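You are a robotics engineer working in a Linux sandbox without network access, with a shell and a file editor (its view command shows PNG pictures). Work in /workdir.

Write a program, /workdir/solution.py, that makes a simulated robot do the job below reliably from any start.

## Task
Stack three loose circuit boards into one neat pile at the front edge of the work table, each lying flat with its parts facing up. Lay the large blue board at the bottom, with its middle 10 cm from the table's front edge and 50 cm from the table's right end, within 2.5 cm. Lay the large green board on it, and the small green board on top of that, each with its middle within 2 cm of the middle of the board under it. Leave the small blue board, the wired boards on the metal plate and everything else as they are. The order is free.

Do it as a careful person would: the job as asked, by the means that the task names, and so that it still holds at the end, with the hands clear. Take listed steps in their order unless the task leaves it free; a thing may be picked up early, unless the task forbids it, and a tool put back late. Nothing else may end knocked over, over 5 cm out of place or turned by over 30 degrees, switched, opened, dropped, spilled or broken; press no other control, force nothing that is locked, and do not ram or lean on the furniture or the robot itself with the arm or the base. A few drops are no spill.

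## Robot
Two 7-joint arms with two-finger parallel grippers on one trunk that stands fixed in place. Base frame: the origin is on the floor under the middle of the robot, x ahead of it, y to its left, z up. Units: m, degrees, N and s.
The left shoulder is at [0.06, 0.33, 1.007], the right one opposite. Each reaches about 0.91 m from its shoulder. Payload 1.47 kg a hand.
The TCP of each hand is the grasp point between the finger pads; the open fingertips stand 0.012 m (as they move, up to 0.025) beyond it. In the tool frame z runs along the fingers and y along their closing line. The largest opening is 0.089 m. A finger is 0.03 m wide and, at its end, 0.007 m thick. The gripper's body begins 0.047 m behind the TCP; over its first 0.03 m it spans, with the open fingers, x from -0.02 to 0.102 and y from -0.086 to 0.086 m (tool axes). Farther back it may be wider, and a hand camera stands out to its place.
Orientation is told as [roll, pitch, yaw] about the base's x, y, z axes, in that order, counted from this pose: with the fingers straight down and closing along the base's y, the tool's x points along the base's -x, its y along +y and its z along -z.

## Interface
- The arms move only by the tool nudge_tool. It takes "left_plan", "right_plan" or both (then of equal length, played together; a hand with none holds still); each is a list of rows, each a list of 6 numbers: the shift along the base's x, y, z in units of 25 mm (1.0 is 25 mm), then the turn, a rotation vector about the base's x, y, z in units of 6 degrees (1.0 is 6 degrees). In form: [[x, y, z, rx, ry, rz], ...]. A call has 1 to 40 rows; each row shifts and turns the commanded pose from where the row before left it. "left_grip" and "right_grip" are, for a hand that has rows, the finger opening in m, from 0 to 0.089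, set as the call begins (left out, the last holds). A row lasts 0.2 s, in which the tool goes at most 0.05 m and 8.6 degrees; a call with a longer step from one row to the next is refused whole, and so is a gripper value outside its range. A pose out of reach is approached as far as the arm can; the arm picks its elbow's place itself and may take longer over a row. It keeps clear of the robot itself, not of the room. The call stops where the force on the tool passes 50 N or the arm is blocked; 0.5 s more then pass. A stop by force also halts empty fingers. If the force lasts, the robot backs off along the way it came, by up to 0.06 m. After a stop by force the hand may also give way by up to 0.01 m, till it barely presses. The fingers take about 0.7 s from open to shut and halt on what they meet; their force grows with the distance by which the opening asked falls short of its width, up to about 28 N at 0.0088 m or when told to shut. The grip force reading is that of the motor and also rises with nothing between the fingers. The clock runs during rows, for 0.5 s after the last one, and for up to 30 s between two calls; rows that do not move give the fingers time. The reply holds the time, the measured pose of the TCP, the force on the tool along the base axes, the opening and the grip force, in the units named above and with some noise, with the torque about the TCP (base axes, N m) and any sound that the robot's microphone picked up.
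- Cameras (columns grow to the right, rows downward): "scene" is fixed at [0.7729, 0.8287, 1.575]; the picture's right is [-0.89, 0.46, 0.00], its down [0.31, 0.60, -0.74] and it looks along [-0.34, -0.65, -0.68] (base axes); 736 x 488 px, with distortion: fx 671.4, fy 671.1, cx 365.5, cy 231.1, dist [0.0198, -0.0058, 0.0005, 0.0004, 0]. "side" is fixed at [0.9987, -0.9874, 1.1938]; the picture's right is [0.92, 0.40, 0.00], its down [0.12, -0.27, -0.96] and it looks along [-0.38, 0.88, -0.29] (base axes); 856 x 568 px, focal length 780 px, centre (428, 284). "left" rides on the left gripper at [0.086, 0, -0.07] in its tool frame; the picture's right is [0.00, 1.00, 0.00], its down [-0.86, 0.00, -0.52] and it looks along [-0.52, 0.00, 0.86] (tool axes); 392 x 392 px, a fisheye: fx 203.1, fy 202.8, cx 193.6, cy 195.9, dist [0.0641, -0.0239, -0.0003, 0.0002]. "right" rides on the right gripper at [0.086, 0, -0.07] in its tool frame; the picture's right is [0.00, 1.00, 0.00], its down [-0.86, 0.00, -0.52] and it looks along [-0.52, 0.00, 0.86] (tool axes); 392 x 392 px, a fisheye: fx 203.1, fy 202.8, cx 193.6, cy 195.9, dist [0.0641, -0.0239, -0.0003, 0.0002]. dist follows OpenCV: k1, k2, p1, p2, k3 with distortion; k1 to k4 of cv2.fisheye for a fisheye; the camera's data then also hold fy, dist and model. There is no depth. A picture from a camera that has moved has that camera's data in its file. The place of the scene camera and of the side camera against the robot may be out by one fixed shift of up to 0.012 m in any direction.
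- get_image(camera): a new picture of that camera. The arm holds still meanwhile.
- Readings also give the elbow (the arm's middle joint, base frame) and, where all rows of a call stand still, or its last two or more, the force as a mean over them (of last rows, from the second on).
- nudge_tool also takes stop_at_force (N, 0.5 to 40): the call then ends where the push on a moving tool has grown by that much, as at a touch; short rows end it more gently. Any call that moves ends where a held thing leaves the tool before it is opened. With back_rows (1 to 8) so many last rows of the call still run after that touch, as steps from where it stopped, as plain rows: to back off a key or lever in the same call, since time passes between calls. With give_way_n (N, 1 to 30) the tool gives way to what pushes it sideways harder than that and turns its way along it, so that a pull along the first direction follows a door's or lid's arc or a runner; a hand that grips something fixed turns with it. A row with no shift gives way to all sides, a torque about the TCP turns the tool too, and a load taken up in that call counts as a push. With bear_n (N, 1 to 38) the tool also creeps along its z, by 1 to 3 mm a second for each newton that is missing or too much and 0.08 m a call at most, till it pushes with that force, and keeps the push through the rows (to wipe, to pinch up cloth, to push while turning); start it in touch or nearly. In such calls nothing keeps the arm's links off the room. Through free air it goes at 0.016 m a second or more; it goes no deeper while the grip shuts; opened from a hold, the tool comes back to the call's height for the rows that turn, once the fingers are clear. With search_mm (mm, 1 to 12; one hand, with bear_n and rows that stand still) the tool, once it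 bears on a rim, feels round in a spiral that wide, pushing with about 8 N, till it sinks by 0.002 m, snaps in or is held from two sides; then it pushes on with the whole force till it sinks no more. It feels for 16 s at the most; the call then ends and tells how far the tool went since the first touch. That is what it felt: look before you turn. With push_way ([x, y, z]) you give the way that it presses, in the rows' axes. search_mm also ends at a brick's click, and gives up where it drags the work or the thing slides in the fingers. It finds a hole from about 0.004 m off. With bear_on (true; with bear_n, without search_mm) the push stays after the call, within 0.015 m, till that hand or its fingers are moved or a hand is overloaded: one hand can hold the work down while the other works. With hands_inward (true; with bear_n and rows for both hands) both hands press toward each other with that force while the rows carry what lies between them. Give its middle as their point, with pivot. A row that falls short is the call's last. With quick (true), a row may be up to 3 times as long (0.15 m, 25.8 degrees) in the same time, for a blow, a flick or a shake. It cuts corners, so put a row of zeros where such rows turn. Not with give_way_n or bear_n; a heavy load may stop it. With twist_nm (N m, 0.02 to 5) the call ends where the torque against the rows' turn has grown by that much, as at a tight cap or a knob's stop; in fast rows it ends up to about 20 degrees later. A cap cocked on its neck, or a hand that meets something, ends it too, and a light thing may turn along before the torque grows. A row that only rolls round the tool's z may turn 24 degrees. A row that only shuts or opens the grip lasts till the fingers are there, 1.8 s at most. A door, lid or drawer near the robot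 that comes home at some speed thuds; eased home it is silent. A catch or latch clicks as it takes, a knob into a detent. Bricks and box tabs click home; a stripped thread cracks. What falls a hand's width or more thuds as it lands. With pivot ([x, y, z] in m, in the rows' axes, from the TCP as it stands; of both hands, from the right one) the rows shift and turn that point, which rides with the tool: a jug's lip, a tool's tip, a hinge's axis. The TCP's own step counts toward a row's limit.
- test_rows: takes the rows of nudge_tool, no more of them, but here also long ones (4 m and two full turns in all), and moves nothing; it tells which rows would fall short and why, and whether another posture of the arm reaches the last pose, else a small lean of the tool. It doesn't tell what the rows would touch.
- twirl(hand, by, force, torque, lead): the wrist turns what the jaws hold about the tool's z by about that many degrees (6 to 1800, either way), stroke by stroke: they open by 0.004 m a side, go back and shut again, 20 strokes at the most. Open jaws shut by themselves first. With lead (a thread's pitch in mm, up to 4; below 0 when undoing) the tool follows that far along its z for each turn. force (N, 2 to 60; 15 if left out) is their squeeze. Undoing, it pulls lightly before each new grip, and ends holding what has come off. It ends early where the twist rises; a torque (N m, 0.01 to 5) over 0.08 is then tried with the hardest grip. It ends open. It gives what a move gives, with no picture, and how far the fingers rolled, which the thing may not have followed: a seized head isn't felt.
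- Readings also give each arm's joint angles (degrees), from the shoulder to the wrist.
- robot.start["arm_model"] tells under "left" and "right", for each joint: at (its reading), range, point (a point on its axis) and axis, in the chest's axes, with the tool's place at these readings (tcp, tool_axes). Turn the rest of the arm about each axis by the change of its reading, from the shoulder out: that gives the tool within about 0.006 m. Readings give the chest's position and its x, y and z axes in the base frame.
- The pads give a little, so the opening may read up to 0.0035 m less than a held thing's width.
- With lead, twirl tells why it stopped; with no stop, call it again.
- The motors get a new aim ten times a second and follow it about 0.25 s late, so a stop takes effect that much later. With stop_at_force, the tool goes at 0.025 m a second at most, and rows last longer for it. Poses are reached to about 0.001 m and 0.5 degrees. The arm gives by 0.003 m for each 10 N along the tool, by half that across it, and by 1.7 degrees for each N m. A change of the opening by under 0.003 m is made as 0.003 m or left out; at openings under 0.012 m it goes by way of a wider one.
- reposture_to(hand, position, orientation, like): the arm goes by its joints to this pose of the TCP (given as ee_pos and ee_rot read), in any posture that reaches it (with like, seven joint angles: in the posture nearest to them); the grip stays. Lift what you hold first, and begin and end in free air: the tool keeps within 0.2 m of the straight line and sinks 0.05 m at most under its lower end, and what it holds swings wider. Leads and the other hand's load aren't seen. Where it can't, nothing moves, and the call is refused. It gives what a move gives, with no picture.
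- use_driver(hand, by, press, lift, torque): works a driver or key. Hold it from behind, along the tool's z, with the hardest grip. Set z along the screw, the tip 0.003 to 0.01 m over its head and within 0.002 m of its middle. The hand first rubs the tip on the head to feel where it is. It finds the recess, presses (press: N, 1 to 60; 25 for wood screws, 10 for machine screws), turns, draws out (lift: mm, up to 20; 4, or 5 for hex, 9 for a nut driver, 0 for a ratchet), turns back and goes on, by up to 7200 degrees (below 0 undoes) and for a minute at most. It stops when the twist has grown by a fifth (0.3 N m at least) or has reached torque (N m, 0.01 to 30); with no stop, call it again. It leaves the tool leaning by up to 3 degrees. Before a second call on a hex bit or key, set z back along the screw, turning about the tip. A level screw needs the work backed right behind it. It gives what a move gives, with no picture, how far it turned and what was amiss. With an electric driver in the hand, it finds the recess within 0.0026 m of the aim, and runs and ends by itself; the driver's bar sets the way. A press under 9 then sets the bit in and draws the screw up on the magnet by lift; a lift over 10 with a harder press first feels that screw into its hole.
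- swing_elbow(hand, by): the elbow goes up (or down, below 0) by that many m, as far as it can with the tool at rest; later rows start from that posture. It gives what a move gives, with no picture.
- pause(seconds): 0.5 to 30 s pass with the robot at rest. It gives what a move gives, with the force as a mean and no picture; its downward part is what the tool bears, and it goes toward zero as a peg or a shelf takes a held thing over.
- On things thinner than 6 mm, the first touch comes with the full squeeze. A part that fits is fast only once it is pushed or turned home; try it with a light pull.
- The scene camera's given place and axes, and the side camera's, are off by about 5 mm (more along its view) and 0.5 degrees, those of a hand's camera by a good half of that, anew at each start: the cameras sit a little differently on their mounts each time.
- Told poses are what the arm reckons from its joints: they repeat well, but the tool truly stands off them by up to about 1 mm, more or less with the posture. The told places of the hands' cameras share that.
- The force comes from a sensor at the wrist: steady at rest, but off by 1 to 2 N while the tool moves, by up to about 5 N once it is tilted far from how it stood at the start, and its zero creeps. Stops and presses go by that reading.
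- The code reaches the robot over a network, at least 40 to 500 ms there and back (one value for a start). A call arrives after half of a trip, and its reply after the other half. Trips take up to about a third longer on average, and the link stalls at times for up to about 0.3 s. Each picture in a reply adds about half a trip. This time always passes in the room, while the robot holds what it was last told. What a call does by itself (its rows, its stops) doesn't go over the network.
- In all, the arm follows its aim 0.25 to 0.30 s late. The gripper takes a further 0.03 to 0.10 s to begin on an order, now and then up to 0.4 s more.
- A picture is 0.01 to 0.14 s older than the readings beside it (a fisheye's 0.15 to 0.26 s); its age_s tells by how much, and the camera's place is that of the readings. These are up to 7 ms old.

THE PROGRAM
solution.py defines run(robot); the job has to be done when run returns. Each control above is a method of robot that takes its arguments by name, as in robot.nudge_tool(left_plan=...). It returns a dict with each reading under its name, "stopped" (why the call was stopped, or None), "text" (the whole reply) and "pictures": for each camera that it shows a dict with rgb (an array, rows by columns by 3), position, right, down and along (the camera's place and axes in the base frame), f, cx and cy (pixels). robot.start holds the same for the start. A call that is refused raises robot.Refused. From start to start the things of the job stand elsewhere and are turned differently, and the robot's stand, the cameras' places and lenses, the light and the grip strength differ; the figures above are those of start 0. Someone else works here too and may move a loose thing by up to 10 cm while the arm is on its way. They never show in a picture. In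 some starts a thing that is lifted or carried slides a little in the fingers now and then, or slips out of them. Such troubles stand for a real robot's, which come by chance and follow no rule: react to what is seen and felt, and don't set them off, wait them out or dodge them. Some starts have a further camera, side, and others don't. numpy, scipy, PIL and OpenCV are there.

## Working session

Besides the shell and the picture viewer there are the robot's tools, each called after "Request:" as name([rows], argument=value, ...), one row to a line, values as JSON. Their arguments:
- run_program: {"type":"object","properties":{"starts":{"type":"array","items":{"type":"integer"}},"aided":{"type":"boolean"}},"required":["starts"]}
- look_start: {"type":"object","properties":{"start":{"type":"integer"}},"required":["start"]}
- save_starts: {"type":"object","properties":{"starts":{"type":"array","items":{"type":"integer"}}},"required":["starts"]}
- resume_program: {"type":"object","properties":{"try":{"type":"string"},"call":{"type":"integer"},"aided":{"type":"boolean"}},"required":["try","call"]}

Start 0 reads:
time_s: 0.0
left_ee_pos: [0.336, 0.6207, 0.985]
left_ee_rot: [0.0, 0.0, 0.0]
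left_ft_force: [0.0, 0.0, 0.0]
left_wrist_torque: [0.0, 0.0, 0.0]
left_width: 0.0888
left_gripper_force: 0.1
left_joint angles: [-43.1, -13.8, -3.2, 128.5, -0.8, 65.3, 134.2]
left_elbow: [0.0441, 0.319, 1.304]
right_ee_pos: [0.4214, -0.1909, 1.0579]
right_ee_rot: [-0.1, 0.0, -0.1]
right_ft_force: [0.0, 0.0, 0.0]
right_wrist_torque: [0.0, 0.0, 0.0]
right_width: 0.0888
right_gripper_force: 0.1
right_joint angles: [81.9, -29.6, -47.8, 119.2, -21.8, 82.3, -138.8]
right_elbow: [0.082, -0.4487, 1.2792]
chest position: [-0.0, 0.0001, 1.007]
chest axes: [[1.0, -0.0002, 0.0], [0.0002, 1.0, 0.0], [0.0, 0.0, 1.0]]
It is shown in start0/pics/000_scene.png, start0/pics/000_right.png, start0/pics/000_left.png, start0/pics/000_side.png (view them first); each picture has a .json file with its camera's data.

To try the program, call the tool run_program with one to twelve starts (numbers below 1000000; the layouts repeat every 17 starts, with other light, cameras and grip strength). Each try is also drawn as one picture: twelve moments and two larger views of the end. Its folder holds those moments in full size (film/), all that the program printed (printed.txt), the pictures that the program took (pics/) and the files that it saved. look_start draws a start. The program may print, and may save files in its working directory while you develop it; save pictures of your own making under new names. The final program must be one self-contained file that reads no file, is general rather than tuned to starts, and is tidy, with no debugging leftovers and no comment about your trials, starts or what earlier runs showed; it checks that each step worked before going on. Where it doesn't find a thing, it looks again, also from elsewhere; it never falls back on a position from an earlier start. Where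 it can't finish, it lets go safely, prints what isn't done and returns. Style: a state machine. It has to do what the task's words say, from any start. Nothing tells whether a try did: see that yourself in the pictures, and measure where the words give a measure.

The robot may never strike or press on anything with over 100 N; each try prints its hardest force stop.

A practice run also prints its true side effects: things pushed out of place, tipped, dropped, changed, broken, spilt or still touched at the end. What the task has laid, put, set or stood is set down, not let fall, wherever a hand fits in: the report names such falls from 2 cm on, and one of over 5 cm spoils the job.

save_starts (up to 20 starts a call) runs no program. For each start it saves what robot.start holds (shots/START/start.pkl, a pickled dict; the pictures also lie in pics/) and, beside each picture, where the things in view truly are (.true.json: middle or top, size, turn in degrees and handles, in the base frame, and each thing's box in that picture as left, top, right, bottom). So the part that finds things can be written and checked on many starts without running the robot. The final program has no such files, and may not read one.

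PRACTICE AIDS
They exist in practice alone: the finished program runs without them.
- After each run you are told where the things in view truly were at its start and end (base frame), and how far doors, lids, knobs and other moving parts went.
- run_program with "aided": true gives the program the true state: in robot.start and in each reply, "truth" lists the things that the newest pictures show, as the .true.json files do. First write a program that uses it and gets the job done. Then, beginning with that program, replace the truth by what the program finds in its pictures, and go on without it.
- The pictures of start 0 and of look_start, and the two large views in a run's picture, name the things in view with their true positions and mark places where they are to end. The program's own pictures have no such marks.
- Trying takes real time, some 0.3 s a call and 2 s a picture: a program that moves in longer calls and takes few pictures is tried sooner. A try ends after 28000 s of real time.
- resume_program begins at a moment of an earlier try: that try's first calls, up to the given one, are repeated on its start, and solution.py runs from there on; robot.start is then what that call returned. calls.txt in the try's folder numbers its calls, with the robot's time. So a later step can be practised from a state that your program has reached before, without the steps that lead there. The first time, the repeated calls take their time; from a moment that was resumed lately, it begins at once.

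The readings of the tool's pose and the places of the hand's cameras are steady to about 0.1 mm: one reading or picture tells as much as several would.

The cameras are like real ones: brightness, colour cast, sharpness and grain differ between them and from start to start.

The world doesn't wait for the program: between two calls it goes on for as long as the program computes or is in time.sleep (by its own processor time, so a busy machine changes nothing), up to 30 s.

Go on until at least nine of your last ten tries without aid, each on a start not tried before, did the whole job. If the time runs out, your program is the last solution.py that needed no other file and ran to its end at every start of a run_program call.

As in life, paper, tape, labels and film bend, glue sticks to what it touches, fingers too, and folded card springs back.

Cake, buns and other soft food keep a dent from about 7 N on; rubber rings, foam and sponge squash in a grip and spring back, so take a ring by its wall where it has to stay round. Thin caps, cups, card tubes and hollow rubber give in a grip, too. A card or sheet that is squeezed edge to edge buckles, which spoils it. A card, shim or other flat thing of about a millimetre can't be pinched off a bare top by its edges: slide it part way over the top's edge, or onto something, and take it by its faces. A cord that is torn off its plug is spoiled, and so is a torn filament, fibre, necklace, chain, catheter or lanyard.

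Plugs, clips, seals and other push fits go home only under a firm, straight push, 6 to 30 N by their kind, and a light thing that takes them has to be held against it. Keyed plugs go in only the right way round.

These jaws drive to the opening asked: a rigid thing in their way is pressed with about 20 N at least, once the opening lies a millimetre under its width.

```bash
cd /workdir; ls -laR . | head -60; for f in start0/pics/*.json; do echo $f; cat $f; echo; done; nproc; python3 -V
```

```text
.:
total 16
drwxr-xr-x  4 agent agent 4096 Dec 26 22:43 .
drwxr-xr-x 22 root  root  4096 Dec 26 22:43 ..
drwxr-xr-x  2 agent agent 4096 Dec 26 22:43 pics
drwxr-xr-x  3 agent agent 4096 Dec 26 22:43 start0

./pics:
total 8
drwxr-xr-x 2 agent agent 4096 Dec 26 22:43 .
drwxr-xr-x 4 agent agent 4096 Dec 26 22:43 ..

./start0:
total 12
drwxr-xr-x 3 agent agent 4096 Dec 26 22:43 .
drwxr-xr-x 4 agent agent 4096 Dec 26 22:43 ..
drwxr-xr-x 2 agent agent 4096 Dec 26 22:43 pics

./start0/pics:
total 1680
drwxr-xr-x 2 agent agent   4096 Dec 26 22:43 .
drwxr-xr-x 3 agent agent   4096 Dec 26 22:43 ..
-rw-r--r-- 1 agent agent    270 Jan  1  1970 000_left.json
-rw-r--r-- 1 agent agent 205508 Jan  1  1970 000_left.png
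-rw-r--r-- 1 agent agent    275 Jan  1  1970 000_right.json
-rw-r--r-- 1 agent agent 203826 Jan  1  1970 000_right.png
-rw-r--r-- 1 agent agent    274 Jan  1  1970 000_scene.json
-rw-r--r-- 1 agent agent 479785 Jan  1  1970 000_scene.png
-rw-r--r-- 1 agent agent    198 Jan  1  1970 000_side.json
-rw-r--r-- 1 agent agent 795527 Jan  1  1970 000_side.png
start0/pics/000_left.json
{"position": [0.2485, 0.6206, 1.0548], "right": [-0.0002, 1.0, -0.0001], "down": [0.8556, 0.0001, 0.5176], "along": [0.5176, 0.0, -0.8556], "f": 203.1, "cx": 193.6, "cy": 195.9, "fy": 202.8, "dist": [0.0641, -0.0239, -0.0003, 0.0002], "model": "fisheye", "age_s": 0.184}
start0/pics/000_right.json
{"position": [0.3348, -0.1904, 1.1273], "right": [0.0016, 1.0, -0.0016], "down": [0.8556, -0.0005, 0.5177], "along": [0.5177, -0.0022, -0.8556], "f": 203.1, "cx": 193.6, "cy": 195.9, "fy": 202.8, "dist": [0.0641, -0.0239, -0.0003, 0.0002], "model": "fisheye", "age_s": 0.228}
start0/pics/000_scene.json
{"position": [0.7729, 0.8287, 1.575], "right": [-0.8866, 0.4626, 0.0], "down": [0.313, 0.5999, -0.7363], "along": [-0.3406, -0.6528, -0.6766], "f": 671.4, "cx": 365.5, "cy": 231.1, "fy": 671.1, "dist": [0.0198, -0.0058, 0.0005, 0.0004, 0], "model": "radial", "age_s": 0.057}
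start0/pics/000_side.json
{"position": [0.9987, -0.9874, 1.1938], "right": [0.9182, 0.3962, 0.0], "down": [0.1152, -0.2668, -0.9568], "along": [-0.3791, 0.8785, -0.2906], "f": 780.3, "cx": 428.0, "cy": 284.0, "age_s": 0.049}
2
Python 3.13.15
```

View /workdir/start0/pics/000_scene.png

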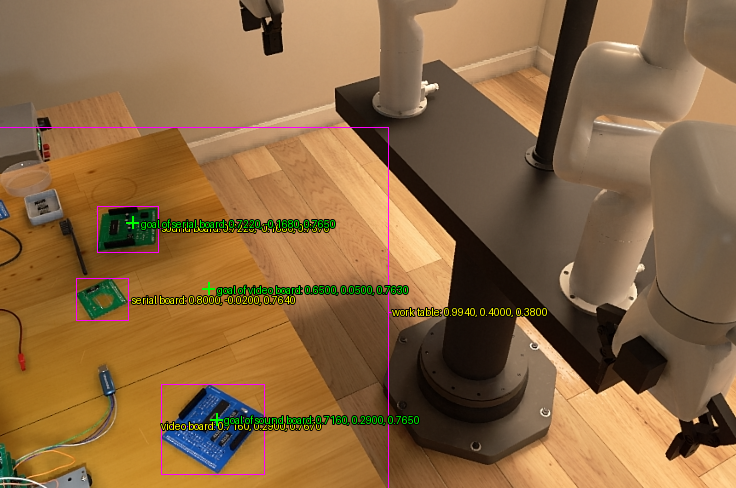

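View /workdir/start0/pics/000_right.png

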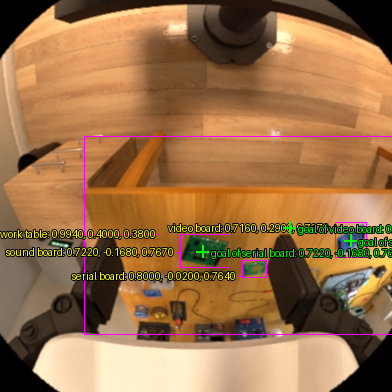

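View /workdir/start0/pics/000_left.png

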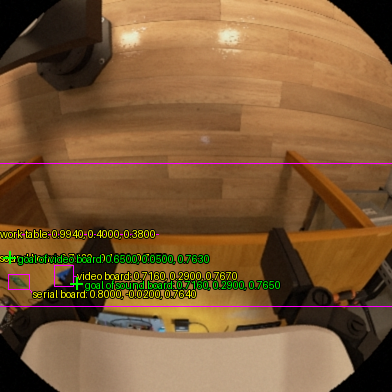

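View /workdir/start0/pics/000_side.png

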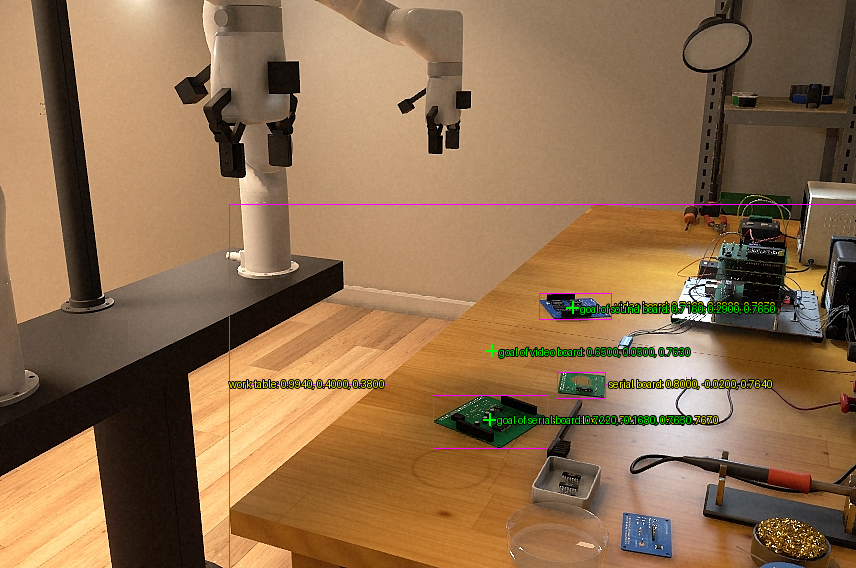

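Request:
save_starts(starts=[0,1,2,3,4,5,6,7,8,9,10,11,12,13,14,15,16])

```text
shots/0: start.pkl, pics/000_scene.true.json, pics/000_right.true.json, pics/000_left.true.json, pics/000_side.true.json
shots/1: start.pkl, pics/000_scene.true.json, pics/000_right.true.json, pics/000_left.true.json, pics/000_side.true.json
shots/2: start.pkl, pics/000_scene.true.json, pics/000_right.true.json, pics/000_left.true.json, pics/000_side.true.json
shots/3: start.pkl, pics/000_scene.true.json, pics/000_right.true.json, pics/000_left.true.json, pics/000_side.true.json
shots/4: start.pkl, pics/000_scene.true.json, pics/000_right.true.json, pics/000_left.true.json, pics/000_side.true.json
shots/5: start.pkl, pics/000_scene.true.json, pics/000_right.true.json, pics/000_left.true.json, pics/000_side.true.json
shots/6: start.pkl, pics/000_scene.true.json, pics/000_right.true.json, pics/000_left.true.json, pics/000_side.true.json
shots/7: start.pkl, pics/000_scene.true.json, pics/000_right.true.json, pics/000_left.true.json, pics/000_side.true.json
shots/8: start.pkl, pics/000_scene.true.json, pics/000_right.true.json, pics/000_left.true.json, pics/000_side.true.json
shots/9: start.pkl, pics/000_scene.true.json, pics/000_right.true.json, pics/000_left.true.json, pics/000_side.true.json
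shots/10: start.pkl, pics/000_scene.true.json, pics/000_right.true.json, pics/000_left.true.json, pics/000_side.true.json
shots/11: start.pkl, pics/000_scene.true.json, pics/000_right.true.json, pics/000_left.true.json, pics/000_side.true.json
shots/12: start.pkl, pics/000_scene.true.json, pics/000_right.true.json, pics/000_left.true.json, pics/000_side.true.json
shots/13: start.pkl, pics/000_scene.true.json, pics/000_right.true.json, pics/000_left.true.json, pics/000_side.true.json
shots/14: start.pkl, pics/000_scene.true.json, pics/000_right.true.json, pics/000_left.true.json, pics/000_side.true.json
shots/15: start.pkl, pics/000_scene.true.json, pics/000_right.true.json, pics/000_left.true.json, pics/000_side.true.json
shots/16: start.pkl, pics/000_scene.true.json, pics/000_right.true.json, pics/000_left.true.json, pics/000_side.true.json
```

```bash
cd /workdir; ls shots/0 shots/0/pics; for f in shots/0/pics/*.true.json; do echo $f; cat $f; echo; done; python3 -c "
import pickle
s=pickle.load(open('shots/0/start.pkl','rb'))
for k,v in s.items():
    if k=='pictures':
        for c,p in v.items(): print(c,{a:(b if a!='rgb' else b.shape) for a,b in p.items()})
    else: print(k,repr(v))
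"; pip list 2>/dev/null
```

```text
shots/0:
pics
start.pkl

shots/0/pics:
000_left.json
000_left.png
000_left.true.json
000_right.json
000_right.png
000_right.true.json
000_scene.json
000_scene.png
000_scene.true.json
000_side.json
000_side.png
000_side.true.json
shots/0/pics/000_left.true.json
{"time_s": 0.0, "things": [{"name": "video board", "centre": [0.716, 0.29, 0.767], "size": [0.1, 0.099, 0.013], "yaw": 121.0, "tilt": 0, "foot_top_z": [0.76, 0.773], "box": [54, 265, 73, 286]}, {"name": "work table", "centre": [0.994, 0.4, 0.38], "size": [1.7, 0.888, 0.76], "yaw": -90.0, "tilt": 0, "foot_top_z": [0.0, 0.76], "box": [-46, 163, 402, 306]}, {"name": "sound board", "centre": [0.722, -0.168, 0.767], "size": [0.1, 0.099, 0.013], "yaw": -107.0, "tilt": 0, "foot_top_z": [0.76, 0.773], "box": [-27, 248, -2, 275]}, {"name": "serial board", "centre": [0.8, -0.02, 0.764], "size": [0.07, 0.06, 0.007], "yaw": -80.0, "tilt": 0, "foot_top_z": [0.76, 0.767], "box": [8, 274, 29, 289]}]}
shots/0/pics/000_right.true.json
{"time_s": 0.0, "things": [{"name": "video board", "centre": [0.716, 0.29, 0.767], "size": [0.1, 0.099, 0.013], "yaw": 121.0, "tilt": 0, "foot_top_z": [0.76, 0.773], "box": [335, 222, 366, 257]}, {"name": "work table", "centre": [0.994, 0.4, 0.38], "size": [1.7, 0.888, 0.76], "yaw": -90.0, "tilt": 0, "foot_top_z": [0.0, 0.76], "box": [84, 136, 432, 334]}, {"name": "sound board", "centre": [0.722, -0.168, 0.767], "size": [0.1, 0.099, 0.013], "yaw": -107.0, "tilt": 0, "foot_top_z": [0.76, 0.773], "box": [180, 234, 229, 267]}, {"name": "serial board", "centre": [0.8, -0.02, 0.764], "size": [0.07, 0.06, 0.007], "yaw": -80.0, "tilt": 0, "foot_top_z": [0.76, 0.767], "box": [242, 260, 266, 277]}]}
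shots/0/pics/000_scene.true.json
{"time_s": 0.0, "things": [{"name": "video board", "centre": [0.716, 0.29, 0.767], "size": [0.1, 0.099, 0.013], "yaw": 121.0, "tilt": 0, "foot_top_z": [0.76, 0.773], "box": [161, 384, 264, 474]}, {"name": "work table", "centre": [0.994, 0.4, 0.38], "size": [1.7, 0.888, 0.76], "yaw": -90.0, "tilt": 0, "foot_top_z": [0.0, 0.76], "box": [-29, 127, 388, 492]}, {"name": "sound board", "centre": [0.722, -0.168, 0.767], "size": [0.1, 0.099, 0.013], "yaw": -107.0, "tilt": 0, "foot_top_z": [0.76, 0.773], "box": [97, 206, 158, 252]}, {"name": "serial board", "centre": [0.8, -0.02, 0.764], "size": [0.07, 0.06, 0.007], "yaw": -80.0, "tilt": 0, "foot_top_z": [0.76, 0.767], "box": [76, 278, 128, 320]}]}
shots/0/pics/000_side.true.json
{"time_s": 0.0, "things": [{"name": "video board", "centre": [0.716, 0.29, 0.767], "size": [0.1, 0.099, 0.013], "yaw": 121.0, "tilt": 0, "foot_top_z": [0.76, 0.773], "box": [539, 293, 611, 319]}, {"name": "work table", "centre": [0.994, 0.4, 0.38], "size": [1.7, 0.888, 0.76], "yaw": -90.0, "tilt": 0, "foot_top_z": [0.0, 0.76], "box": [229, 204, 856, 568]}, {"name": "sound board", "centre": [0.722, -0.168, 0.767], "size": [0.1, 0.099, 0.013], "yaw": -107.0, "tilt": 0, "foot_top_z": [0.76, 0.773], "box": [433, 395, 547, 448]}, {"name": "serial board", "centre": [0.8, -0.02, 0.764], "size": [0.07, 0.06, 0.007], "yaw": -80.0, "tilt": 0, "foot_top_z": [0.76, 0.767], "box": [557, 372, 605, 398]}]}
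stopped None
text 'time_s: 0.0\nleft_ee_pos: [0.336, 0.6207, 0.985]\nleft_ee_rot: [0.0, 0.0, 0.0]\nleft_ft_force: [0.0, 0.0, 0.0]\nleft_wrist_torque: [0.0, 0.0, 0.0]\nleft_width: 0.0888\nleft_gripper_force: 0.1\nleft_joint angles: [-43.1, -13.8, -3.2, 128.5, -0.8, 65.3, 134.2]\nleft_elbow: [0.0441, 0.319, 1.304]\nright_ee_pos: [0.4214, -0.1909, 1.0579]\nright_ee_rot: [-0.1, 0.0, -0.1]\nright_ft_force: [0.0, 0.0, 0.0]\nright_wrist_torque: [0.0, 0.0, 0.0]\nright_width: 0.0888\nright_gripper_force: 0.1\nright_joint angles: [81.9, -29.6, -47.8, 119.2, -21.8, 82.3, -138.8]\nright_elbow: [0.082, -0.4487, 1.2792]\nchest position: [-0.0, 0.0001, 1.007]\nchest axes: [[1.0, -0.0002, 0.0], [0.0002, 1.0, 0.0], [0.0, 0.0, 1.0]]'
time_s 0.0
left_ee_pos [0.336, 0.6207, 0.985]
left_ee_rot [0.0, 0.0, 0.0]
left_ft_force [0.0, 0.0, 0.0]
left_wrist_torque [0.0, 0.0, 0.0]
left_width 0.0888
left_gripper_force 0.1
left_joint angles [-43.1, -13.8, -3.2, 128.5, -0.8, 65.3, 134.2]
left_elbow [0.0441, 0.319, 1.304]
right_ee_pos [0.4214, -0.1909, 1.0579]
right_ee_rot [-0.1, 0.0, -0.1]
right_ft_force [0.0, 0.0, 0.0]
right_wrist_torque [0.0, 0.0, 0.0]
right_width 0.0888
right_gripper_force 0.1
right_joint angles [81.9, -29.6, -47.8, 119.2, -21.8, 82.3, -138.8]
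right_elbow [0.082, -0.4487, 1.2792]
chest position [-0.0, 0.0001, 1.007]
chest axes [[1.0, -0.0002, 0.0], [0.0002, 1.0, 0.0], [0.0, 0.0, 1.0]]
scene {'position': array([0.7729, 0.8287, 1.575 ]), 'right': array([-0.8866,  0.4626,  0.    ]), 'down': array([ 0.313 ,  0.5999, -0.7363]), 'along': array([-0.3406, -0.6528, -0.6766]), 'f': 671.4, 'cx': 365.5, 'cy': 231.1, 'fy': 671.1, 'dist': array([ 0.0198, -0.0058,  0.0005,  0.0004,  0.    ]), 'model': 'radial', 'age_s': 0.057, 'rgb': (488, 736, 3)}
right {'position': array([ 0.3348, -0.1904,  1.1273]), 'right': array([ 0.0016,  1.    , -0.0016]), 'down': array([ 8.556e-01, -5.000e-04,  5.177e-01]), 'along': array([ 0.5177, -0.0022, -0.8556]), 'f': 203.1, 'cx': 193.6, 'cy': 195.9, 'fy': 202.8, 'dist': array([ 0.0641, -0.0239, -0.0003,  0.0002]), 'model': 'fisheye', 'age_s': 0.228, 'rgb': (392, 392, 3)}
left {'position': array([0.2485, 0.6206, 1.0548]), 'right': array([-2.e-04,  1.e+00, -1.e-04]), 'down': array([8.556e-01, 1.000e-04, 5.176e-01]), 'along': array([ 0.5176,  0.    , -0.8556]), 'f': 203.1, 'cx': 193.6, 'cy': 195.9, 'fy': 202.8, 'dist': array([ 0.0641, -0.0239, -0.0003,  0.0002]), 'model': 'fisheye', 'age_s': 0.184, 'rgb': (392, 392, 3)}
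side {'position': array([ 0.9987, -0.9874,  1.1938]), 'right': array([0.9182, 0.3962, 0.    ]), 'down': array([ 0.1152, -0.2668, -0.9568]), 'along': array([-0.3791,  0.8785, -0.2906]), 'f': 780.3, 'cx': 428.0, 'cy': 284.0, 'age_s': 0.049, 'rgb': (568, 856, 3)}
arm_model {'left': {'at': [-43.12, -13.85, -3.16, 128.48, -0.81, 65.33, 134.18], 'range': [[-175.0, 175.0], [-116.0, 118.0], [-175.0, 175.0], [-3.0, 181.0], [-175.0, 175.0], [-95.0, 178.0], [-175.0, 175.0]], 'point': [[0.06, 0.33, 0.0], [0.06, 0.33, 0.0], [0.0088, 0.2821, 0.2845], [0.044, 0.319, 0.297], [0.2826, 0.5663, 0.2246], [0.2826, 0.5663, 0.2246], [0.3355, 0.6208, 0.1277]], 'axis': [[0.0, 0.0, -1.0], [-0.6835, 0.73, 0.0], [0.1747, 0.1636, -0.9709], [-0.7215, 0.6922, -0.0132], [-0.6332, -0.6521, 0.417], [-0.7175, 0.6965, -0.0004], [-0.0006, 0.0, 1.0]], 'slides': [False, False, False, False, False, False, False], 'tcp': [0.3356, 0.6208, -0.0221], 'tool_axes': [[-1.0, -0.0005, -0.0006], [-0.0005, 1.0, 0.0], [0.0006, 0.0, -1.0]]}, 'right': {'at': [81.86, -29.64, -47.78, 119.2, -21.77, 82.31, -138.78], 'range': [[-175.0, 175.0], [-116.0, 118.0], [-175.0, 175.0], [-3.0, 181.0], [-175.0, 175.0], [-95.0, 178.0], [-175.0, 175.0]], 'point': [[0.06, -0.33, 0.0], [0.06, -0.33, 0.0], [0.0395, -0.4734, 0.2547], [0.0823, -0.4486, 0.2721], [0.364, -0.2405, 0.2976], [0.364, -0.2405, 0.2976], [0.4213, -0.1906, 0.2006]], 'axis': [[0.0, 0.0, 1.0], [-0.9899, 0.1415, 0.0], [-0.07, -0.4895, 0.8692], [-0.5741, 0.7323, 0.3662], [0.7463, 0.652, -0.134], [-0.6581, 0.7529, -0.0014], [0.0008, -0.0012, -1.0]], 'slides': [False, False, False, False, False, False, False], 'tcp': [0.4214, -0.1908, 0.0508], 'tool_axes': [[-1.0, 0.0011, -0.0008], [0.0011, 1.0, -0.0012], [0.0008, -0.0012, -1.0]]}}
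```

```bash
cd /workdir; python3 -c "
import pickle,json,glob,numpy as np
from PIL import Image
ims=[]
for i in range(17):
    s=pickle.load(open(f'shots/{i}/start.pkl','rb'))
    th={}
    for f in glob.glob(f'shots/{i}/pics/*.true.json'):
        for t in json.load(open(f))['things']: th[t['name']]=t
    print(i,list(s['pictures']),s['left_ee_pos'],s['left_ee_rot'],s['right_ee_pos'],s['right_ee_rot'],s['chest position'], s['pictures']['scene']['position'],s['pictures']['scene']['rgb'].shape,s['pictures']['right']['rgb'].shape,s['pictures']['right']['f'])
    for n in sorted(th): t=th[n]; print('    ',n,t['centre'],t['size'],t['yaw'],t['tilt'],t['foot_top_z'])
    ims.append(Image.fromarray(s['pictures']['scene']['rgb']).resize((640,424)))
for k in range(2):
    M=Image.new('RGB',(640*3,424*3))
    for j,im in enumerate(ims[k*9:k*9+9]): M.paste(im,((j%3)*640,(j//3)*424))
    M.save(f'pics/m{k}.png')
"
```

```text
0 ['scene', 'right', 'left', 'side'] [0.336, 0.6207, 0.985] [0.0, 0.0, 0.0] [0.4214, -0.1909, 1.0579] [-0.1, 0.0, -0.1] [-0.0, 0.0001, 1.007] [0.7729 0.8287 1.575 ] (488, 736, 3) (392, 392, 3) 203.1
     serial board [0.8, -0.02, 0.764] [0.07, 0.06, 0.007] -80.0 0 [0.76, 0.767]
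     sound board [0.722, -0.168, 0.767] [0.1, 0.099, 0.013] -107.0 0 [0.76, 0.773]
     video board [0.716, 0.29, 0.767] [0.1, 0.099, 0.013] 121.0 0 [0.76, 0.773]
     work table [0.994, 0.4, 0.38] [1.7, 0.888, 0.76] -90.0 0 [0.0, 0.76]
1 ['scene', 'right', 'left', 'side'] [0.4408, 0.6781, 1.0185] [-0.1, 0.0, 0.1] [0.4346, -0.1598, 1.0146] [0.0, 0.0, 0.0] [-0.0001, -0.0001, 1.007] [ 0.8663 -0.5305  1.543 ] (488, 736, 3) (392, 392, 3) 203.1
     serial board [0.85, -0.07, 0.764] [0.07, 0.06, 0.007] -80.0 0 [0.76, 0.767]
     sound board [0.718, -0.24, 0.767] [0.1, 0.099, 0.013] 96.0 0 [0.76, 0.773]
     video board [0.756, 0.256, 0.767] [0.1, 0.099, 0.013] -87.0 0 [0.76, 0.773]
     work table [1.044, 0.35, 0.38] [1.7, 0.888, 0.76] -90.0 0 [0.0, 0.76]
2 ['scene', 'right', 'left', 'side'] [0.4569, 0.6605, 1.0283] [0.0, -0.1, 0.0] [0.4214, -0.2579, 1.0153] [0.0, 0.0, 0.0] [0.0001, 0.0, 1.007] [ 1.225  -0.1093  1.6718] (488, 736, 3) (392, 392, 3) 203.1
     serial board [0.865, -0.059, 0.764] [0.07, 0.06, 0.007] 78.0 0 [0.76, 0.767]
     sound board [0.78, -0.267, 0.767] [0.1, 0.099, 0.013] -17.0 0 [0.76, 0.773]
     video board [0.734, 0.193, 0.767] [0.1, 0.099, 0.013] -150.0 0 [0.76, 0.773]
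     work table [1.044, 0.3, 0.38] [1.7, 0.888, 0.76] -90.0 0 [0.0, 0.76]
3 ['scene', 'right', 'left', 'side'] [0.6064, 0.1373, 0.9652] [0.0, -0.1, 0.0] [0.5194, -0.3397, 0.9546] [0.0, 0.0, 0.0] [-0.0001, 0.0, 1.007] [ 0.9745 -0.331   1.5508] (488, 736, 3) (392, 392, 3) 203.1Traceback (most recent call last):
  File "<string>", line 11, in <module>
    for n in sorted(th): t=th[n]; print('    ',n,t['centre'],t['size'],t['yaw'],t['tilt'],t['foot_top_z'])
                                                             ~^^^^^^^^
KeyError: 'size'
```

View /workdir/pics/m0.png

```text
The path /workdir/pics/m0.png does not exist. Please provide a valid path.
```

View /workdir/pics/m1.png

```text
The path /workdir/pics/m1.png does not exist. Please provide a valid path.
```

```bash
cd /workdir; python3 -c "
import pickle,json,glob,numpy as np
from PIL import Image
ims=[]
for i in range(17):
    s=pickle.load(open(f'shots/{i}/start.pkl','rb'))
    th={}
    for f in glob.glob(f'shots/{i}/pics/*.true.json'):
        for t in json.load(open(f))['things']: th[t['name']]=t
    print(i,list(s['pictures']),s['left_ee_pos'],s['left_ee_rot'],s['right_ee_pos'],s['right_ee_rot'],s['chest position'], s['pictures']['scene']['position'],s['pictures']['scene']['rgb'].shape,s['pictures']['right']['rgb'].shape,s['pictures']['right']['f'])
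    for n in sorted(th): t=th[n]; t.pop('box',0); print('    ',*t.values())
    ims.append(Image.fromarray(s['pictures']['scene']['rgb']).resize((640,424)))
for k in range(2):
    M=Image.new('RGB',(640*3,424*3))
    for j,im in enumerate(ims[k*9:k*9+9]): M.paste(im,((j%3)*640,(j//3)*424))
    M.save(f'pics/m{k}.png')
"
```

```text
0 ['scene', 'right', 'left', 'side'] [0.336, 0.6207, 0.985] [0.0, 0.0, 0.0] [0.4214, -0.1909, 1.0579] [-0.1, 0.0, -0.1] [-0.0, 0.0001, 1.007] [0.7729 0.8287 1.575 ] (488, 736, 3) (392, 392, 3) 203.1
     serial board [0.8, -0.02, 0.764] [0.07, 0.06, 0.007] -80.0 0 [0.76, 0.767]
     sound board [0.722, -0.168, 0.767] [0.1, 0.099, 0.013] -107.0 0 [0.76, 0.773]
     video board [0.716, 0.29, 0.767] [0.1, 0.099, 0.013] 121.0 0 [0.76, 0.773]
     work table [0.994, 0.4, 0.38] [1.7, 0.888, 0.76] -90.0 0 [0.0, 0.76]
1 ['scene', 'right', 'left', 'side'] [0.4408, 0.6781, 1.0185] [-0.1, 0.0, 0.1] [0.4346, -0.1598, 1.0146] [0.0, 0.0, 0.0] [-0.0001, -0.0001, 1.007] [ 0.8663 -0.5305  1.543 ] (488, 736, 3) (392, 392, 3) 203.1
     serial board [0.85, -0.07, 0.764] [0.07, 0.06, 0.007] -80.0 0 [0.76, 0.767]
     sound board [0.718, -0.24, 0.767] [0.1, 0.099, 0.013] 96.0 0 [0.76, 0.773]
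     video board [0.756, 0.256, 0.767] [0.1, 0.099, 0.013] -87.0 0 [0.76, 0.773]
     work table [1.044, 0.35, 0.38] [1.7, 0.888, 0.76] -90.0 0 [0.0, 0.76]
2 ['scene', 'right', 'left', 'side'] [0.4569, 0.6605, 1.0283] [0.0, -0.1, 0.0] [0.4214, -0.2579, 1.0153] [0.0, 0.0, 0.0] [0.0001, 0.0, 1.007] [ 1.225  -0.1093  1.6718] (488, 736, 3) (392, 392, 3) 203.1
     serial board [0.865, -0.059, 0.764] [0.07, 0.06, 0.007] 78.0 0 [0.76, 0.767]
     sound board [0.78, -0.267, 0.767] [0.1, 0.099, 0.013] -17.0 0 [0.76, 0.773]
     video board [0.734, 0.193, 0.767] [0.1, 0.099, 0.013] -150.0 0 [0.76, 0.773]
     work table [1.044, 0.3, 0.38] [1.7, 0.888, 0.76] -90.0 0 [0.0, 0.76]
3 ['scene', 'right', 'left', 'side'] [0.6064, 0.1373, 0.9652] [0.0, -0.1, 0.0] [0.5194, -0.3397, 0.9546] [0.0, 0.0, 0.0] [-0.0001, 0.0, 1.007] [ 0.9745 -0.331   1.5508] (488, 736, 3) (392, 392, 3) 203.1
     blue debug wire [0.839, 0.13, 0.78] [[0.907, 0.17, 0.822], [0.907, 0.173, 0.822], [0.779, 0.088, 0.763], [0.779, 0.073, 0.764]] 0.822
     cream debug wire [0.836, 0.131, 0.782] [[0.912, 0.17, 0.822], [0.912, 0.173, 0.822], [0.776, 0.097, 0.762], [0.774, 0.073, 0.764]] 0.822
     dead logic chip [0.795, -0.37, 0.768] [0.008, 0.019, 0.007] -95.0 0 [0.764, 0.771]
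     debug probe [0.778, 0.046, 0.764] [0.054, 0.016, 0.008] -90.0 0 [0.76, 0.768]
     flux brush [0.768, -0.26, 0.766] [0.15, 0.014, 0.019] -90.0 90 [0.758, 0.775]
     green debug wire [0.84, 0.128, 0.785] [[0.904, 0.17, 0.822], [0.904, 0.173, 0.822], [0.781, 0.085, 0.763], [0.782, 0.073, 0.764]] 0.822
     long white jumper wire [0.877, 0.231, 0.864] [[0.92, 0.234, 0.901], [0.919, 0.237, 0.906], [0.858, 0.226, 0.822], [0.864, 0.217, 0.805]] 0.909
     orange jumper wire [0.859, 0.2, 0.849] [[0.903, 0.196, 0.849], [0.877, 0.223, 0.868], [0.83, 0.206, 0.84], [0.851, 0.182, 0.842]] 0.868
     pink jumper wire [0.879, 0.227, 0.859] [[0.918, 0.245, 0.901], [0.918, 0.245, 0.901], [0.857, 0.207, 0.812], [0.857, 0.206, 0.815]] 0.907
     purple debug wire [0.842, 0.127, 0.778] [[0.91, 0.17, 0.822], [0.91, 0.173, 0.822], [0.777, 0.088, 0.763], [0.777, 0.073, 0.764]] 0.822
     scrap tray [0.795, -0.39, 0.77] [0.07, 0.056, 0.02] -90.0 0 [0.76, 0.78]
     serial board [0.788, -0.127, 0.764] [0.07, 0.06, 0.007] 158.0 0 [0.76, 0.767]
     small logic chip [0.904, 0.192, 0.886] [0.019, 0.008, 0.007] -90.0 0 [0.882, 0.889]
     sound board [0.688, -0.308, 0.767] [0.1, 0.099, 0.013] 93.0 0 [0.76, 0.773]
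     video board [0.677, 0.135, 0.767] [0.1, 0.099, 0.013] 72.0 0 [0.76, 0.773]
     work table [0.944, 0.3, 0.38] [1.7, 0.888, 0.76] -90.0 0 [0.0, 0.76]
4 ['scene', 'right', 'left', 'side'] [0.4689, 0.6443, 1.0186] [0.1, 0.1, -0.5] [0.4951, -0.2591, 0.9533] [0.0, 0.0, 0.0] [-0.0, 0.0, 1.0071] [0.7917 0.7017 1.6846] (488, 736, 3) (392, 392, 3) 203.1
     dead logic chip [0.799, -0.41, 0.768] [0.008, 0.019, 0.007] -83.0 0 [0.764, 0.771]
     flux brush [0.768, -0.26, 0.766] [0.15, 0.014, 0.019] -90.0 90 [0.758, 0.775]
     glass dish [0.81, -0.49, 0.772] [0.09, 0.088, 0.024] -90.0 0 [0.76, 0.784]
     scrap tray [0.795, -0.39, 0.77] [0.07, 0.056, 0.02] -90.0 0 [0.76, 0.78]
     serial board [0.75, -0.101, 0.764] [0.07, 0.06, 0.007] 72.0 0 [0.76, 0.767]
     sound board [0.659, -0.303, 0.767] [0.1, 0.099, 0.013] 7.0 0 [0.76, 0.773]
     video board [0.668, 0.185, 0.767] [0.1, 0.099, 0.013] -113.0 0 [0.76, 0.773]
     work table [0.944, 0.3, 0.38] [1.7, 0.888, 0.76] -90.0 0 [0.0, 0.76]
5 ['scene', 'right', 'left', 'side'] [0.4772, 0.6337, 1.0239] [0.0, 0.0, 0.0] [0.5965, -0.283, 0.983] [0.0, 0.0, 0.0] [0.0, -0.0001, 1.0069] [1.1716 0.6866 1.5018] (488, 736, 3) (392, 392, 3) 203.1
     adapter board [0.93, -0.43, 0.765] [0.06, 0.044, 0.011] -82.0 0 [0.76, 0.771]
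     dead logic chip [0.849, -0.41, 0.768] [0.008, 0.019, 0.007] -83.0 0 [0.764, 0.771]
     flux brush [0.818, -0.26, 0.766] [0.15, 0.014, 0.019] -90.0 90 [0.758, 0.775]
     glass dish [0.86, -0.49, 0.772] [0.09, 0.088, 0.024] -90.0 0 [0.76, 0.784]
     lamp shade [0.864, 0.682, 1.209] [[0.855, 0.701, 1.229]] turns [1.0, 0.0, 0.0] [0.869, 0.722, 1.25] 0.0 [0.0, 40.0]
     scrap tray [0.845, -0.39, 0.77] [0.07, 0.056, 0.02] -90.0 0 [0.76, 0.78]
     serial board [0.811, -0.11, 0.764] [0.07, 0.06, 0.007] -109.0 0 [0.76, 0.767]
     sound board [0.673, -0.326, 0.767] [0.1, 0.099, 0.013] -58.0 0 [0.76, 0.773]
     video board [0.715, 0.148, 0.767] [0.1, 0.099, 0.013] -60.0 0 [0.76, 0.773]
     work table [0.994, 0.3, 0.38] [1.7, 0.888, 0.76] -90.0 0 [0.0, 0.76]
6 ['scene', 'right', 'left', 'side'] [0.4576, 0.6587, 0.9801] [0.0, 0.0, 0.0] [0.4982, -0.3069, 0.9568] [0.0, 0.1, -0.2] [0.0001, -0.0002, 1.007] [1.2423 0.3586 1.668 ] (488, 736, 3) (392, 392, 3) 203.1
     dead logic chip [0.849, -0.36, 0.768] [0.008, 0.019, 0.007] -83.0 0 [0.764, 0.771]
     flux brush [0.818, -0.21, 0.766] [0.15, 0.014, 0.019] -90.0 90 [0.758, 0.775]
     glass dish [0.86, -0.44, 0.772] [0.09, 0.088, 0.024] -90.0 0 [0.76, 0.784]
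     scrap tray [0.845, -0.34, 0.77] [0.07, 0.056, 0.02] -90.0 0 [0.76, 0.78]
     serial board [0.806, -0.062, 0.764] [0.07, 0.06, 0.007] -129.0 0 [0.76, 0.767]
     sound board [0.726, -0.301, 0.767] [0.1, 0.099, 0.013] 51.0 0 [0.76, 0.773]
     video board [0.748, 0.203, 0.767] [0.1, 0.099, 0.013] 163.0 0 [0.76, 0.773]
     work table [0.994, 0.35, 0.38] [1.7, 0.888, 0.76] -90.0 0 [0.0, 0.76]
7 ['scene', 'right', 'left', 'side'] [0.4391, 0.1458, 1.0536] [0.0, 0.0, -0.1] [0.5946, -0.2613, 0.9627] [-0.1, 0.0, -0.1] [0.0, 0.0002, 1.0069] [0.9704 0.3587 1.4797] (488, 736, 3) (392, 392, 3) 203.1
     adapter board [0.88, -0.43, 0.765] [0.06, 0.044, 0.011] -82.0 0 [0.76, 0.771]
     dead logic chip [0.799, -0.41, 0.768] [0.008, 0.019, 0.007] -83.0 0 [0.764, 0.771]
     debug probe [0.778, 0.046, 0.764] [0.054, 0.016, 0.008] -90.0 0 [0.76, 0.768]
     flux brush [0.768, -0.26, 0.766] [0.15, 0.014, 0.019] -90.0 90 [0.758, 0.775]
     glass dish [0.81, -0.49, 0.772] [0.09, 0.088, 0.024] -90.0 0 [0.76, 0.784]
     iron cord [0.949, -0.289, 0.768] [[1.094, -0.222, 0.782], [1.094, -0.222, 0.782], [0.852, -0.294, 0.763], [0.862, -0.341, 0.777]] 0.803
     red power plug [0.88, -0.045, 0.764] [0.007, 0.007, 0.03] -90.0 90 [0.76, 0.767]
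     scrap tray [0.795, -0.39, 0.77] [0.07, 0.056, 0.02] -90.0 0 [0.76, 0.78]
     serial board [0.751, -0.04, 0.764] [0.07, 0.06, 0.007] 35.0 0 [0.76, 0.767]
     soldering iron [1.0, -0.35, 0.803] [0.015, 0.2, 0.015] -90.0 0 [0.795, 0.811]
     sound board [0.649, -0.293, 0.767] [0.1, 0.099, 0.013] -48.0 0 [0.76, 0.773]
     two-core power lead [0.942, -0.094, 0.763] [[1.058, -0.096, 0.784], [0.97, -0.018, 0.761], [0.88, -0.06, 0.763], [0.902, -0.174, 0.761]] 0.784
     video board [0.636, 0.182, 0.767] [0.1, 0.099, 0.013] 44.0 0 [0.76, 0.773]
     work table [0.944, 0.3, 0.38] [1.7, 0.888, 0.76] -90.0 0 [0.0, 0.76]
8 ['scene', 'right', 'left', 'side'] [0.4325, 0.1645, 1.0534] [0.1, 0.0, 0.0] [0.4393, -0.1459, 1.0151] [0.0, 0.0, 0.0] [-0.0001, 0.0001, 1.0068] [ 0.9722 -0.3963  1.4895] (488, 736, 3) (392, 392, 3) 203.1
     serial board [0.819, -0.044, 0.764] [0.07, 0.06, 0.007] 103.0 0 [0.76, 0.767]
     sound board [0.684, -0.215, 0.767] [0.1, 0.099, 0.013] 125.0 0 [0.76, 0.773]
     video board [0.683, 0.219, 0.767] [0.1, 0.099, 0.013] -31.0 0 [0.76, 0.773]
     work table [0.994, 0.35, 0.38] [1.7, 0.888, 0.76] -90.0 0 [0.0, 0.76]
9 ['scene', 'right', 'left', 'side'] [0.4489, 0.6695, 1.0153] [-0.1, 0.0, 0.0] [0.5704, -0.3337, 1.006] [0.1, -0.1, -0.1] [0.0002, -0.0, 1.0068] [1.2402 0.7019 1.4409] (488, 736, 3) (392, 392, 3) 203.1
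     adapter board [0.93, -0.38, 0.765] [0.06, 0.044, 0.011] -82.0 0 [0.76, 0.771]
     dead logic chip [0.849, -0.36, 0.768] [0.008, 0.019, 0.007] -83.0 0 [0.764, 0.771]
     flux brush [0.819, -0.21, 0.766] [0.15, 0.014, 0.019] -90.0 90 [0.758, 0.775]
     glass dish [0.86, -0.44, 0.772] [0.09, 0.088, 0.024] -90.0 0 [0.76, 0.784]
     scrap tray [0.845, -0.34, 0.77] [0.07, 0.056, 0.02] -90.0 0 [0.76, 0.78]
     serial board [0.8, -0.07, 0.764] [0.07, 0.06, 0.007] -80.0 0 [0.76, 0.767]
     sound board [0.669, -0.264, 0.767] [0.1, 0.099, 0.013] 99.0 0 [0.76, 0.773]
     video board [0.689, 0.232, 0.767] [0.1, 0.099, 0.013] 86.0 0 [0.76, 0.773]
     work table [0.994, 0.35, 0.38] [1.7, 0.888, 0.76] -90.0 0 [0.0, 0.76]
10 ['scene', 'right', 'left', 'side'] [0.4732, 0.2465, 0.9693] [0.0, 0.0, -0.1] [0.446, -0.1241, 0.9833] [0.0, 0.0, 0.0] [-0.0001, 0.0002, 1.0071] [ 1.1053 -0.2907  1.3974] (488, 736, 3) (392, 392, 3) 203.1
     debug probe [0.828, 0.146, 0.764] [0.054, 0.016, 0.008] -90.0 0 [0.76, 0.768]
     flux brush [0.818, -0.16, 0.766] [0.15, 0.014, 0.019] -90.0 90 [0.758, 0.775]
     serial board [0.8, -0.02, 0.764] [0.07, 0.06, 0.007] -80.0 0 [0.76, 0.767]
     sound board [0.666, -0.173, 0.767] [0.1, 0.099, 0.013] 167.0 0 [0.76, 0.773]
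     video board [0.719, 0.242, 0.767] [0.1, 0.099, 0.013] 147.0 0 [0.76, 0.773]
     work table [0.994, 0.4, 0.38] [1.7, 0.888, 0.76] -90.0 0 [0.0, 0.76]
11 ['scene', 'right', 'left', 'side'] [0.3478, 0.6085, 1.0563] [0.0, 0.0, 0.0] [0.4361, -0.1545, 1.0192] [0.0, 0.0, 0.0] [0.0, 0.0001, 1.0069] [1.0426 0.7772 1.5067] (488, 736, 3) (392, 392, 3) 203.1
     serial board [0.8, -0.02, 0.764] [0.07, 0.06, 0.007] -80.0 0 [0.76, 0.767]
     sound board [0.715, -0.24, 0.767] [0.1, 0.099, 0.013] 26.0 0 [0.76, 0.773]
     video board [0.726, 0.264, 0.767] [0.1, 0.099, 0.013] -35.0 0 [0.76, 0.773]
     work table [0.994, 0.4, 0.38] [1.7, 0.888, 0.76] -90.0 0 [0.0, 0.76]
12 ['scene', 'right', 'left', 'side'] [0.4402, 0.68, 0.9881] [0.0, -0.1, -0.1] [0.4377, -0.1504, 1.0088] [0.0, 0.0, 0.0] [0.0001, 0.0, 1.0071] [ 1.3395 -0.1466  1.5317] (488, 736, 3) (392, 392, 3) 203.1
     serial board [0.867, -0.046, 0.764] [0.07, 0.06, 0.007] -174.0 0 [0.76, 0.767]
     sound board [0.739, -0.212, 0.767] [0.1, 0.099, 0.013] 151.0 0 [0.76, 0.773]
     video board [0.734, 0.225, 0.767] [0.1, 0.099, 0.013] 72.0 0 [0.76, 0.773]
     work table [1.044, 0.35, 0.38] [1.7, 0.888, 0.76] -90.0 0 [0.0, 0.76]
13 ['scene', 'right', 'left', 'side'] [0.4382, 0.1485, 1.0283] [0.0, 0.0, 0.0] [0.4063, -0.2217, 1.057] [0.0, -0.1, -0.1] [-0.0001, -0.0001, 1.007] [ 1.0173 -0.3014  1.495 ] (488, 736, 3) (392, 392, 3) 203.1
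     debug probe [0.778, 0.096, 0.764] [0.054, 0.016, 0.008] -90.0 0 [0.76, 0.768]
     serial board [0.761, -0.043, 0.764] [0.07, 0.06, 0.007] 1.0 0 [0.76, 0.767]
     sound board [0.623, -0.258, 0.767] [0.1, 0.099, 0.013] -102.0 0 [0.76, 0.773]
     video board [0.657, 0.208, 0.767] [0.1, 0.099, 0.013] -126.0 0 [0.76, 0.773]
     work table [0.944, 0.35, 0.38] [1.7, 0.888, 0.76] -90.0 0 [0.0, 0.76]
14 ['scene', 'right', 'left', 'side'] [0.4452, 0.6737, 1.0175] [0.1, 0.1, -0.1] [0.4186, -0.1974, 1.0483] [0.1, -0.1, -0.1] [-0.0, 0.0001, 1.007] [ 1.2948 -0.6371  1.7526] (488, 736, 3) (392, 392, 3) 203.1
     serial board [0.853, -0.003, 0.764] [0.07, 0.06, 0.007] 89.0 0 [0.76, 0.767]
     sound board [0.768, -0.268, 0.767] [0.1, 0.099, 0.013] -93.0 0 [0.76, 0.773]
     video board [0.762, 0.221, 0.767] [0.1, 0.099, 0.013] 87.0 0 [0.76, 0.773]
     work table [1.044, 0.35, 0.38] [1.7, 0.888, 0.76] -90.0 0 [0.0, 0.76]
15 ['scene', 'right', 'left', 'side'] [0.336, 0.6204, 1.0382] [0.0, 0.0, 0.0] [0.4369, -0.1536, 1.0379] [0.0, -0.1, 0.0] [0.0, -0.0, 1.0069] [1.0857 0.4297 1.6669] (488, 736, 3) (392, 392, 3) 203.1
     flux brush [0.768, -0.16, 0.766] [0.15, 0.014, 0.019] -90.0 90 [0.758, 0.775]
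     serial board [0.756, 0.06, 0.764] [0.07, 0.06, 0.007] 179.0 0 [0.76, 0.767]
     sound board [0.643, -0.2, 0.767] [0.1, 0.099, 0.013] 36.0 0 [0.76, 0.773]
     video board [0.658, 0.265, 0.767] [0.1, 0.099, 0.013] -122.0 0 [0.76, 0.773]
     work table [0.944, 0.4, 0.38] [1.7, 0.888, 0.76] -90.0 0 [0.0, 0.76]
16 ['scene', 'right', 'left', 'side'] [0.4924, 0.2065, 0.9648] [0.0, 0.0, 0.0] [0.4297, -0.1723, 1.0091] [0.0, 0.0, 0.0] [-0.0, 0.0001, 1.007] [ 0.926  -0.3633  1.5284] (488, 736, 3) (392, 392, 3) 203.1
     black jumper cap [0.896, 0.255, 0.888] [0.005, 0.002, 0.006] -90.0 0 [0.885, 0.891]
     blue debug wire [0.839, 0.18, 0.78] [[0.907, 0.22, 0.822], [0.907, 0.223, 0.822], [0.779, 0.138, 0.763], [0.779, 0.123, 0.764]] 0.822
     cream debug wire [0.836, 0.181, 0.782] [[0.912, 0.22, 0.822], [0.912, 0.223, 0.822], [0.776, 0.147, 0.762], [0.774, 0.123, 0.764]] 0.822
     debug probe [0.778, 0.096, 0.764] [0.054, 0.016, 0.008] -90.0 0 [0.76, 0.768]
     flux brush [0.768, -0.21, 0.766] [0.15, 0.014, 0.019] -90.0 90 [0.758, 0.775]
     green debug wire [0.84, 0.178, 0.785] [[0.905, 0.22, 0.822], [0.904, 0.223, 0.822], [0.781, 0.135, 0.763], [0.782, 0.123, 0.764]] 0.822
     long white jumper wire [0.877, 0.281, 0.864] [[0.92, 0.284, 0.901], [0.919, 0.287, 0.906], [0.858, 0.276, 0.822], [0.864, 0.267, 0.805]] 0.909
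     orange jumper wire [0.859, 0.25, 0.849] [[0.903, 0.246, 0.849], [0.877, 0.273, 0.868], [0.83, 0.256, 0.84], [0.851, 0.232, 0.842]] 0.868
     pink jumper wire [0.879, 0.277, 0.859] [[0.918, 0.295, 0.901], [0.918, 0.295, 0.901], [0.857, 0.257, 0.812], [0.857, 0.256, 0.815]] 0.907
     purple debug wire [0.842, 0.177, 0.778] [[0.91, 0.22, 0.822], [0.91, 0.223, 0.822], [0.777, 0.138, 0.763], [0.777, 0.123, 0.764]] 0.822
     serial board [0.754, -0.012, 0.764] [0.07, 0.06, 0.007] -94.0 0 [0.76, 0.767]
     small logic chip [0.904, 0.242, 0.886] [0.019, 0.008, 0.007] -90.0 0 [0.882, 0.889]
     sound board [0.633, -0.258, 0.767] [0.1, 0.099, 0.013] -172.0 0 [0.76, 0.773]
     video board [0.63, 0.229, 0.767] [0.1, 0.099, 0.013] 154.0 0 [0.76, 0.773]
     work table [0.944, 0.35, 0.38] [1.7, 0.888, 0.76] -90.0 0 [0.0, 0.76]
```

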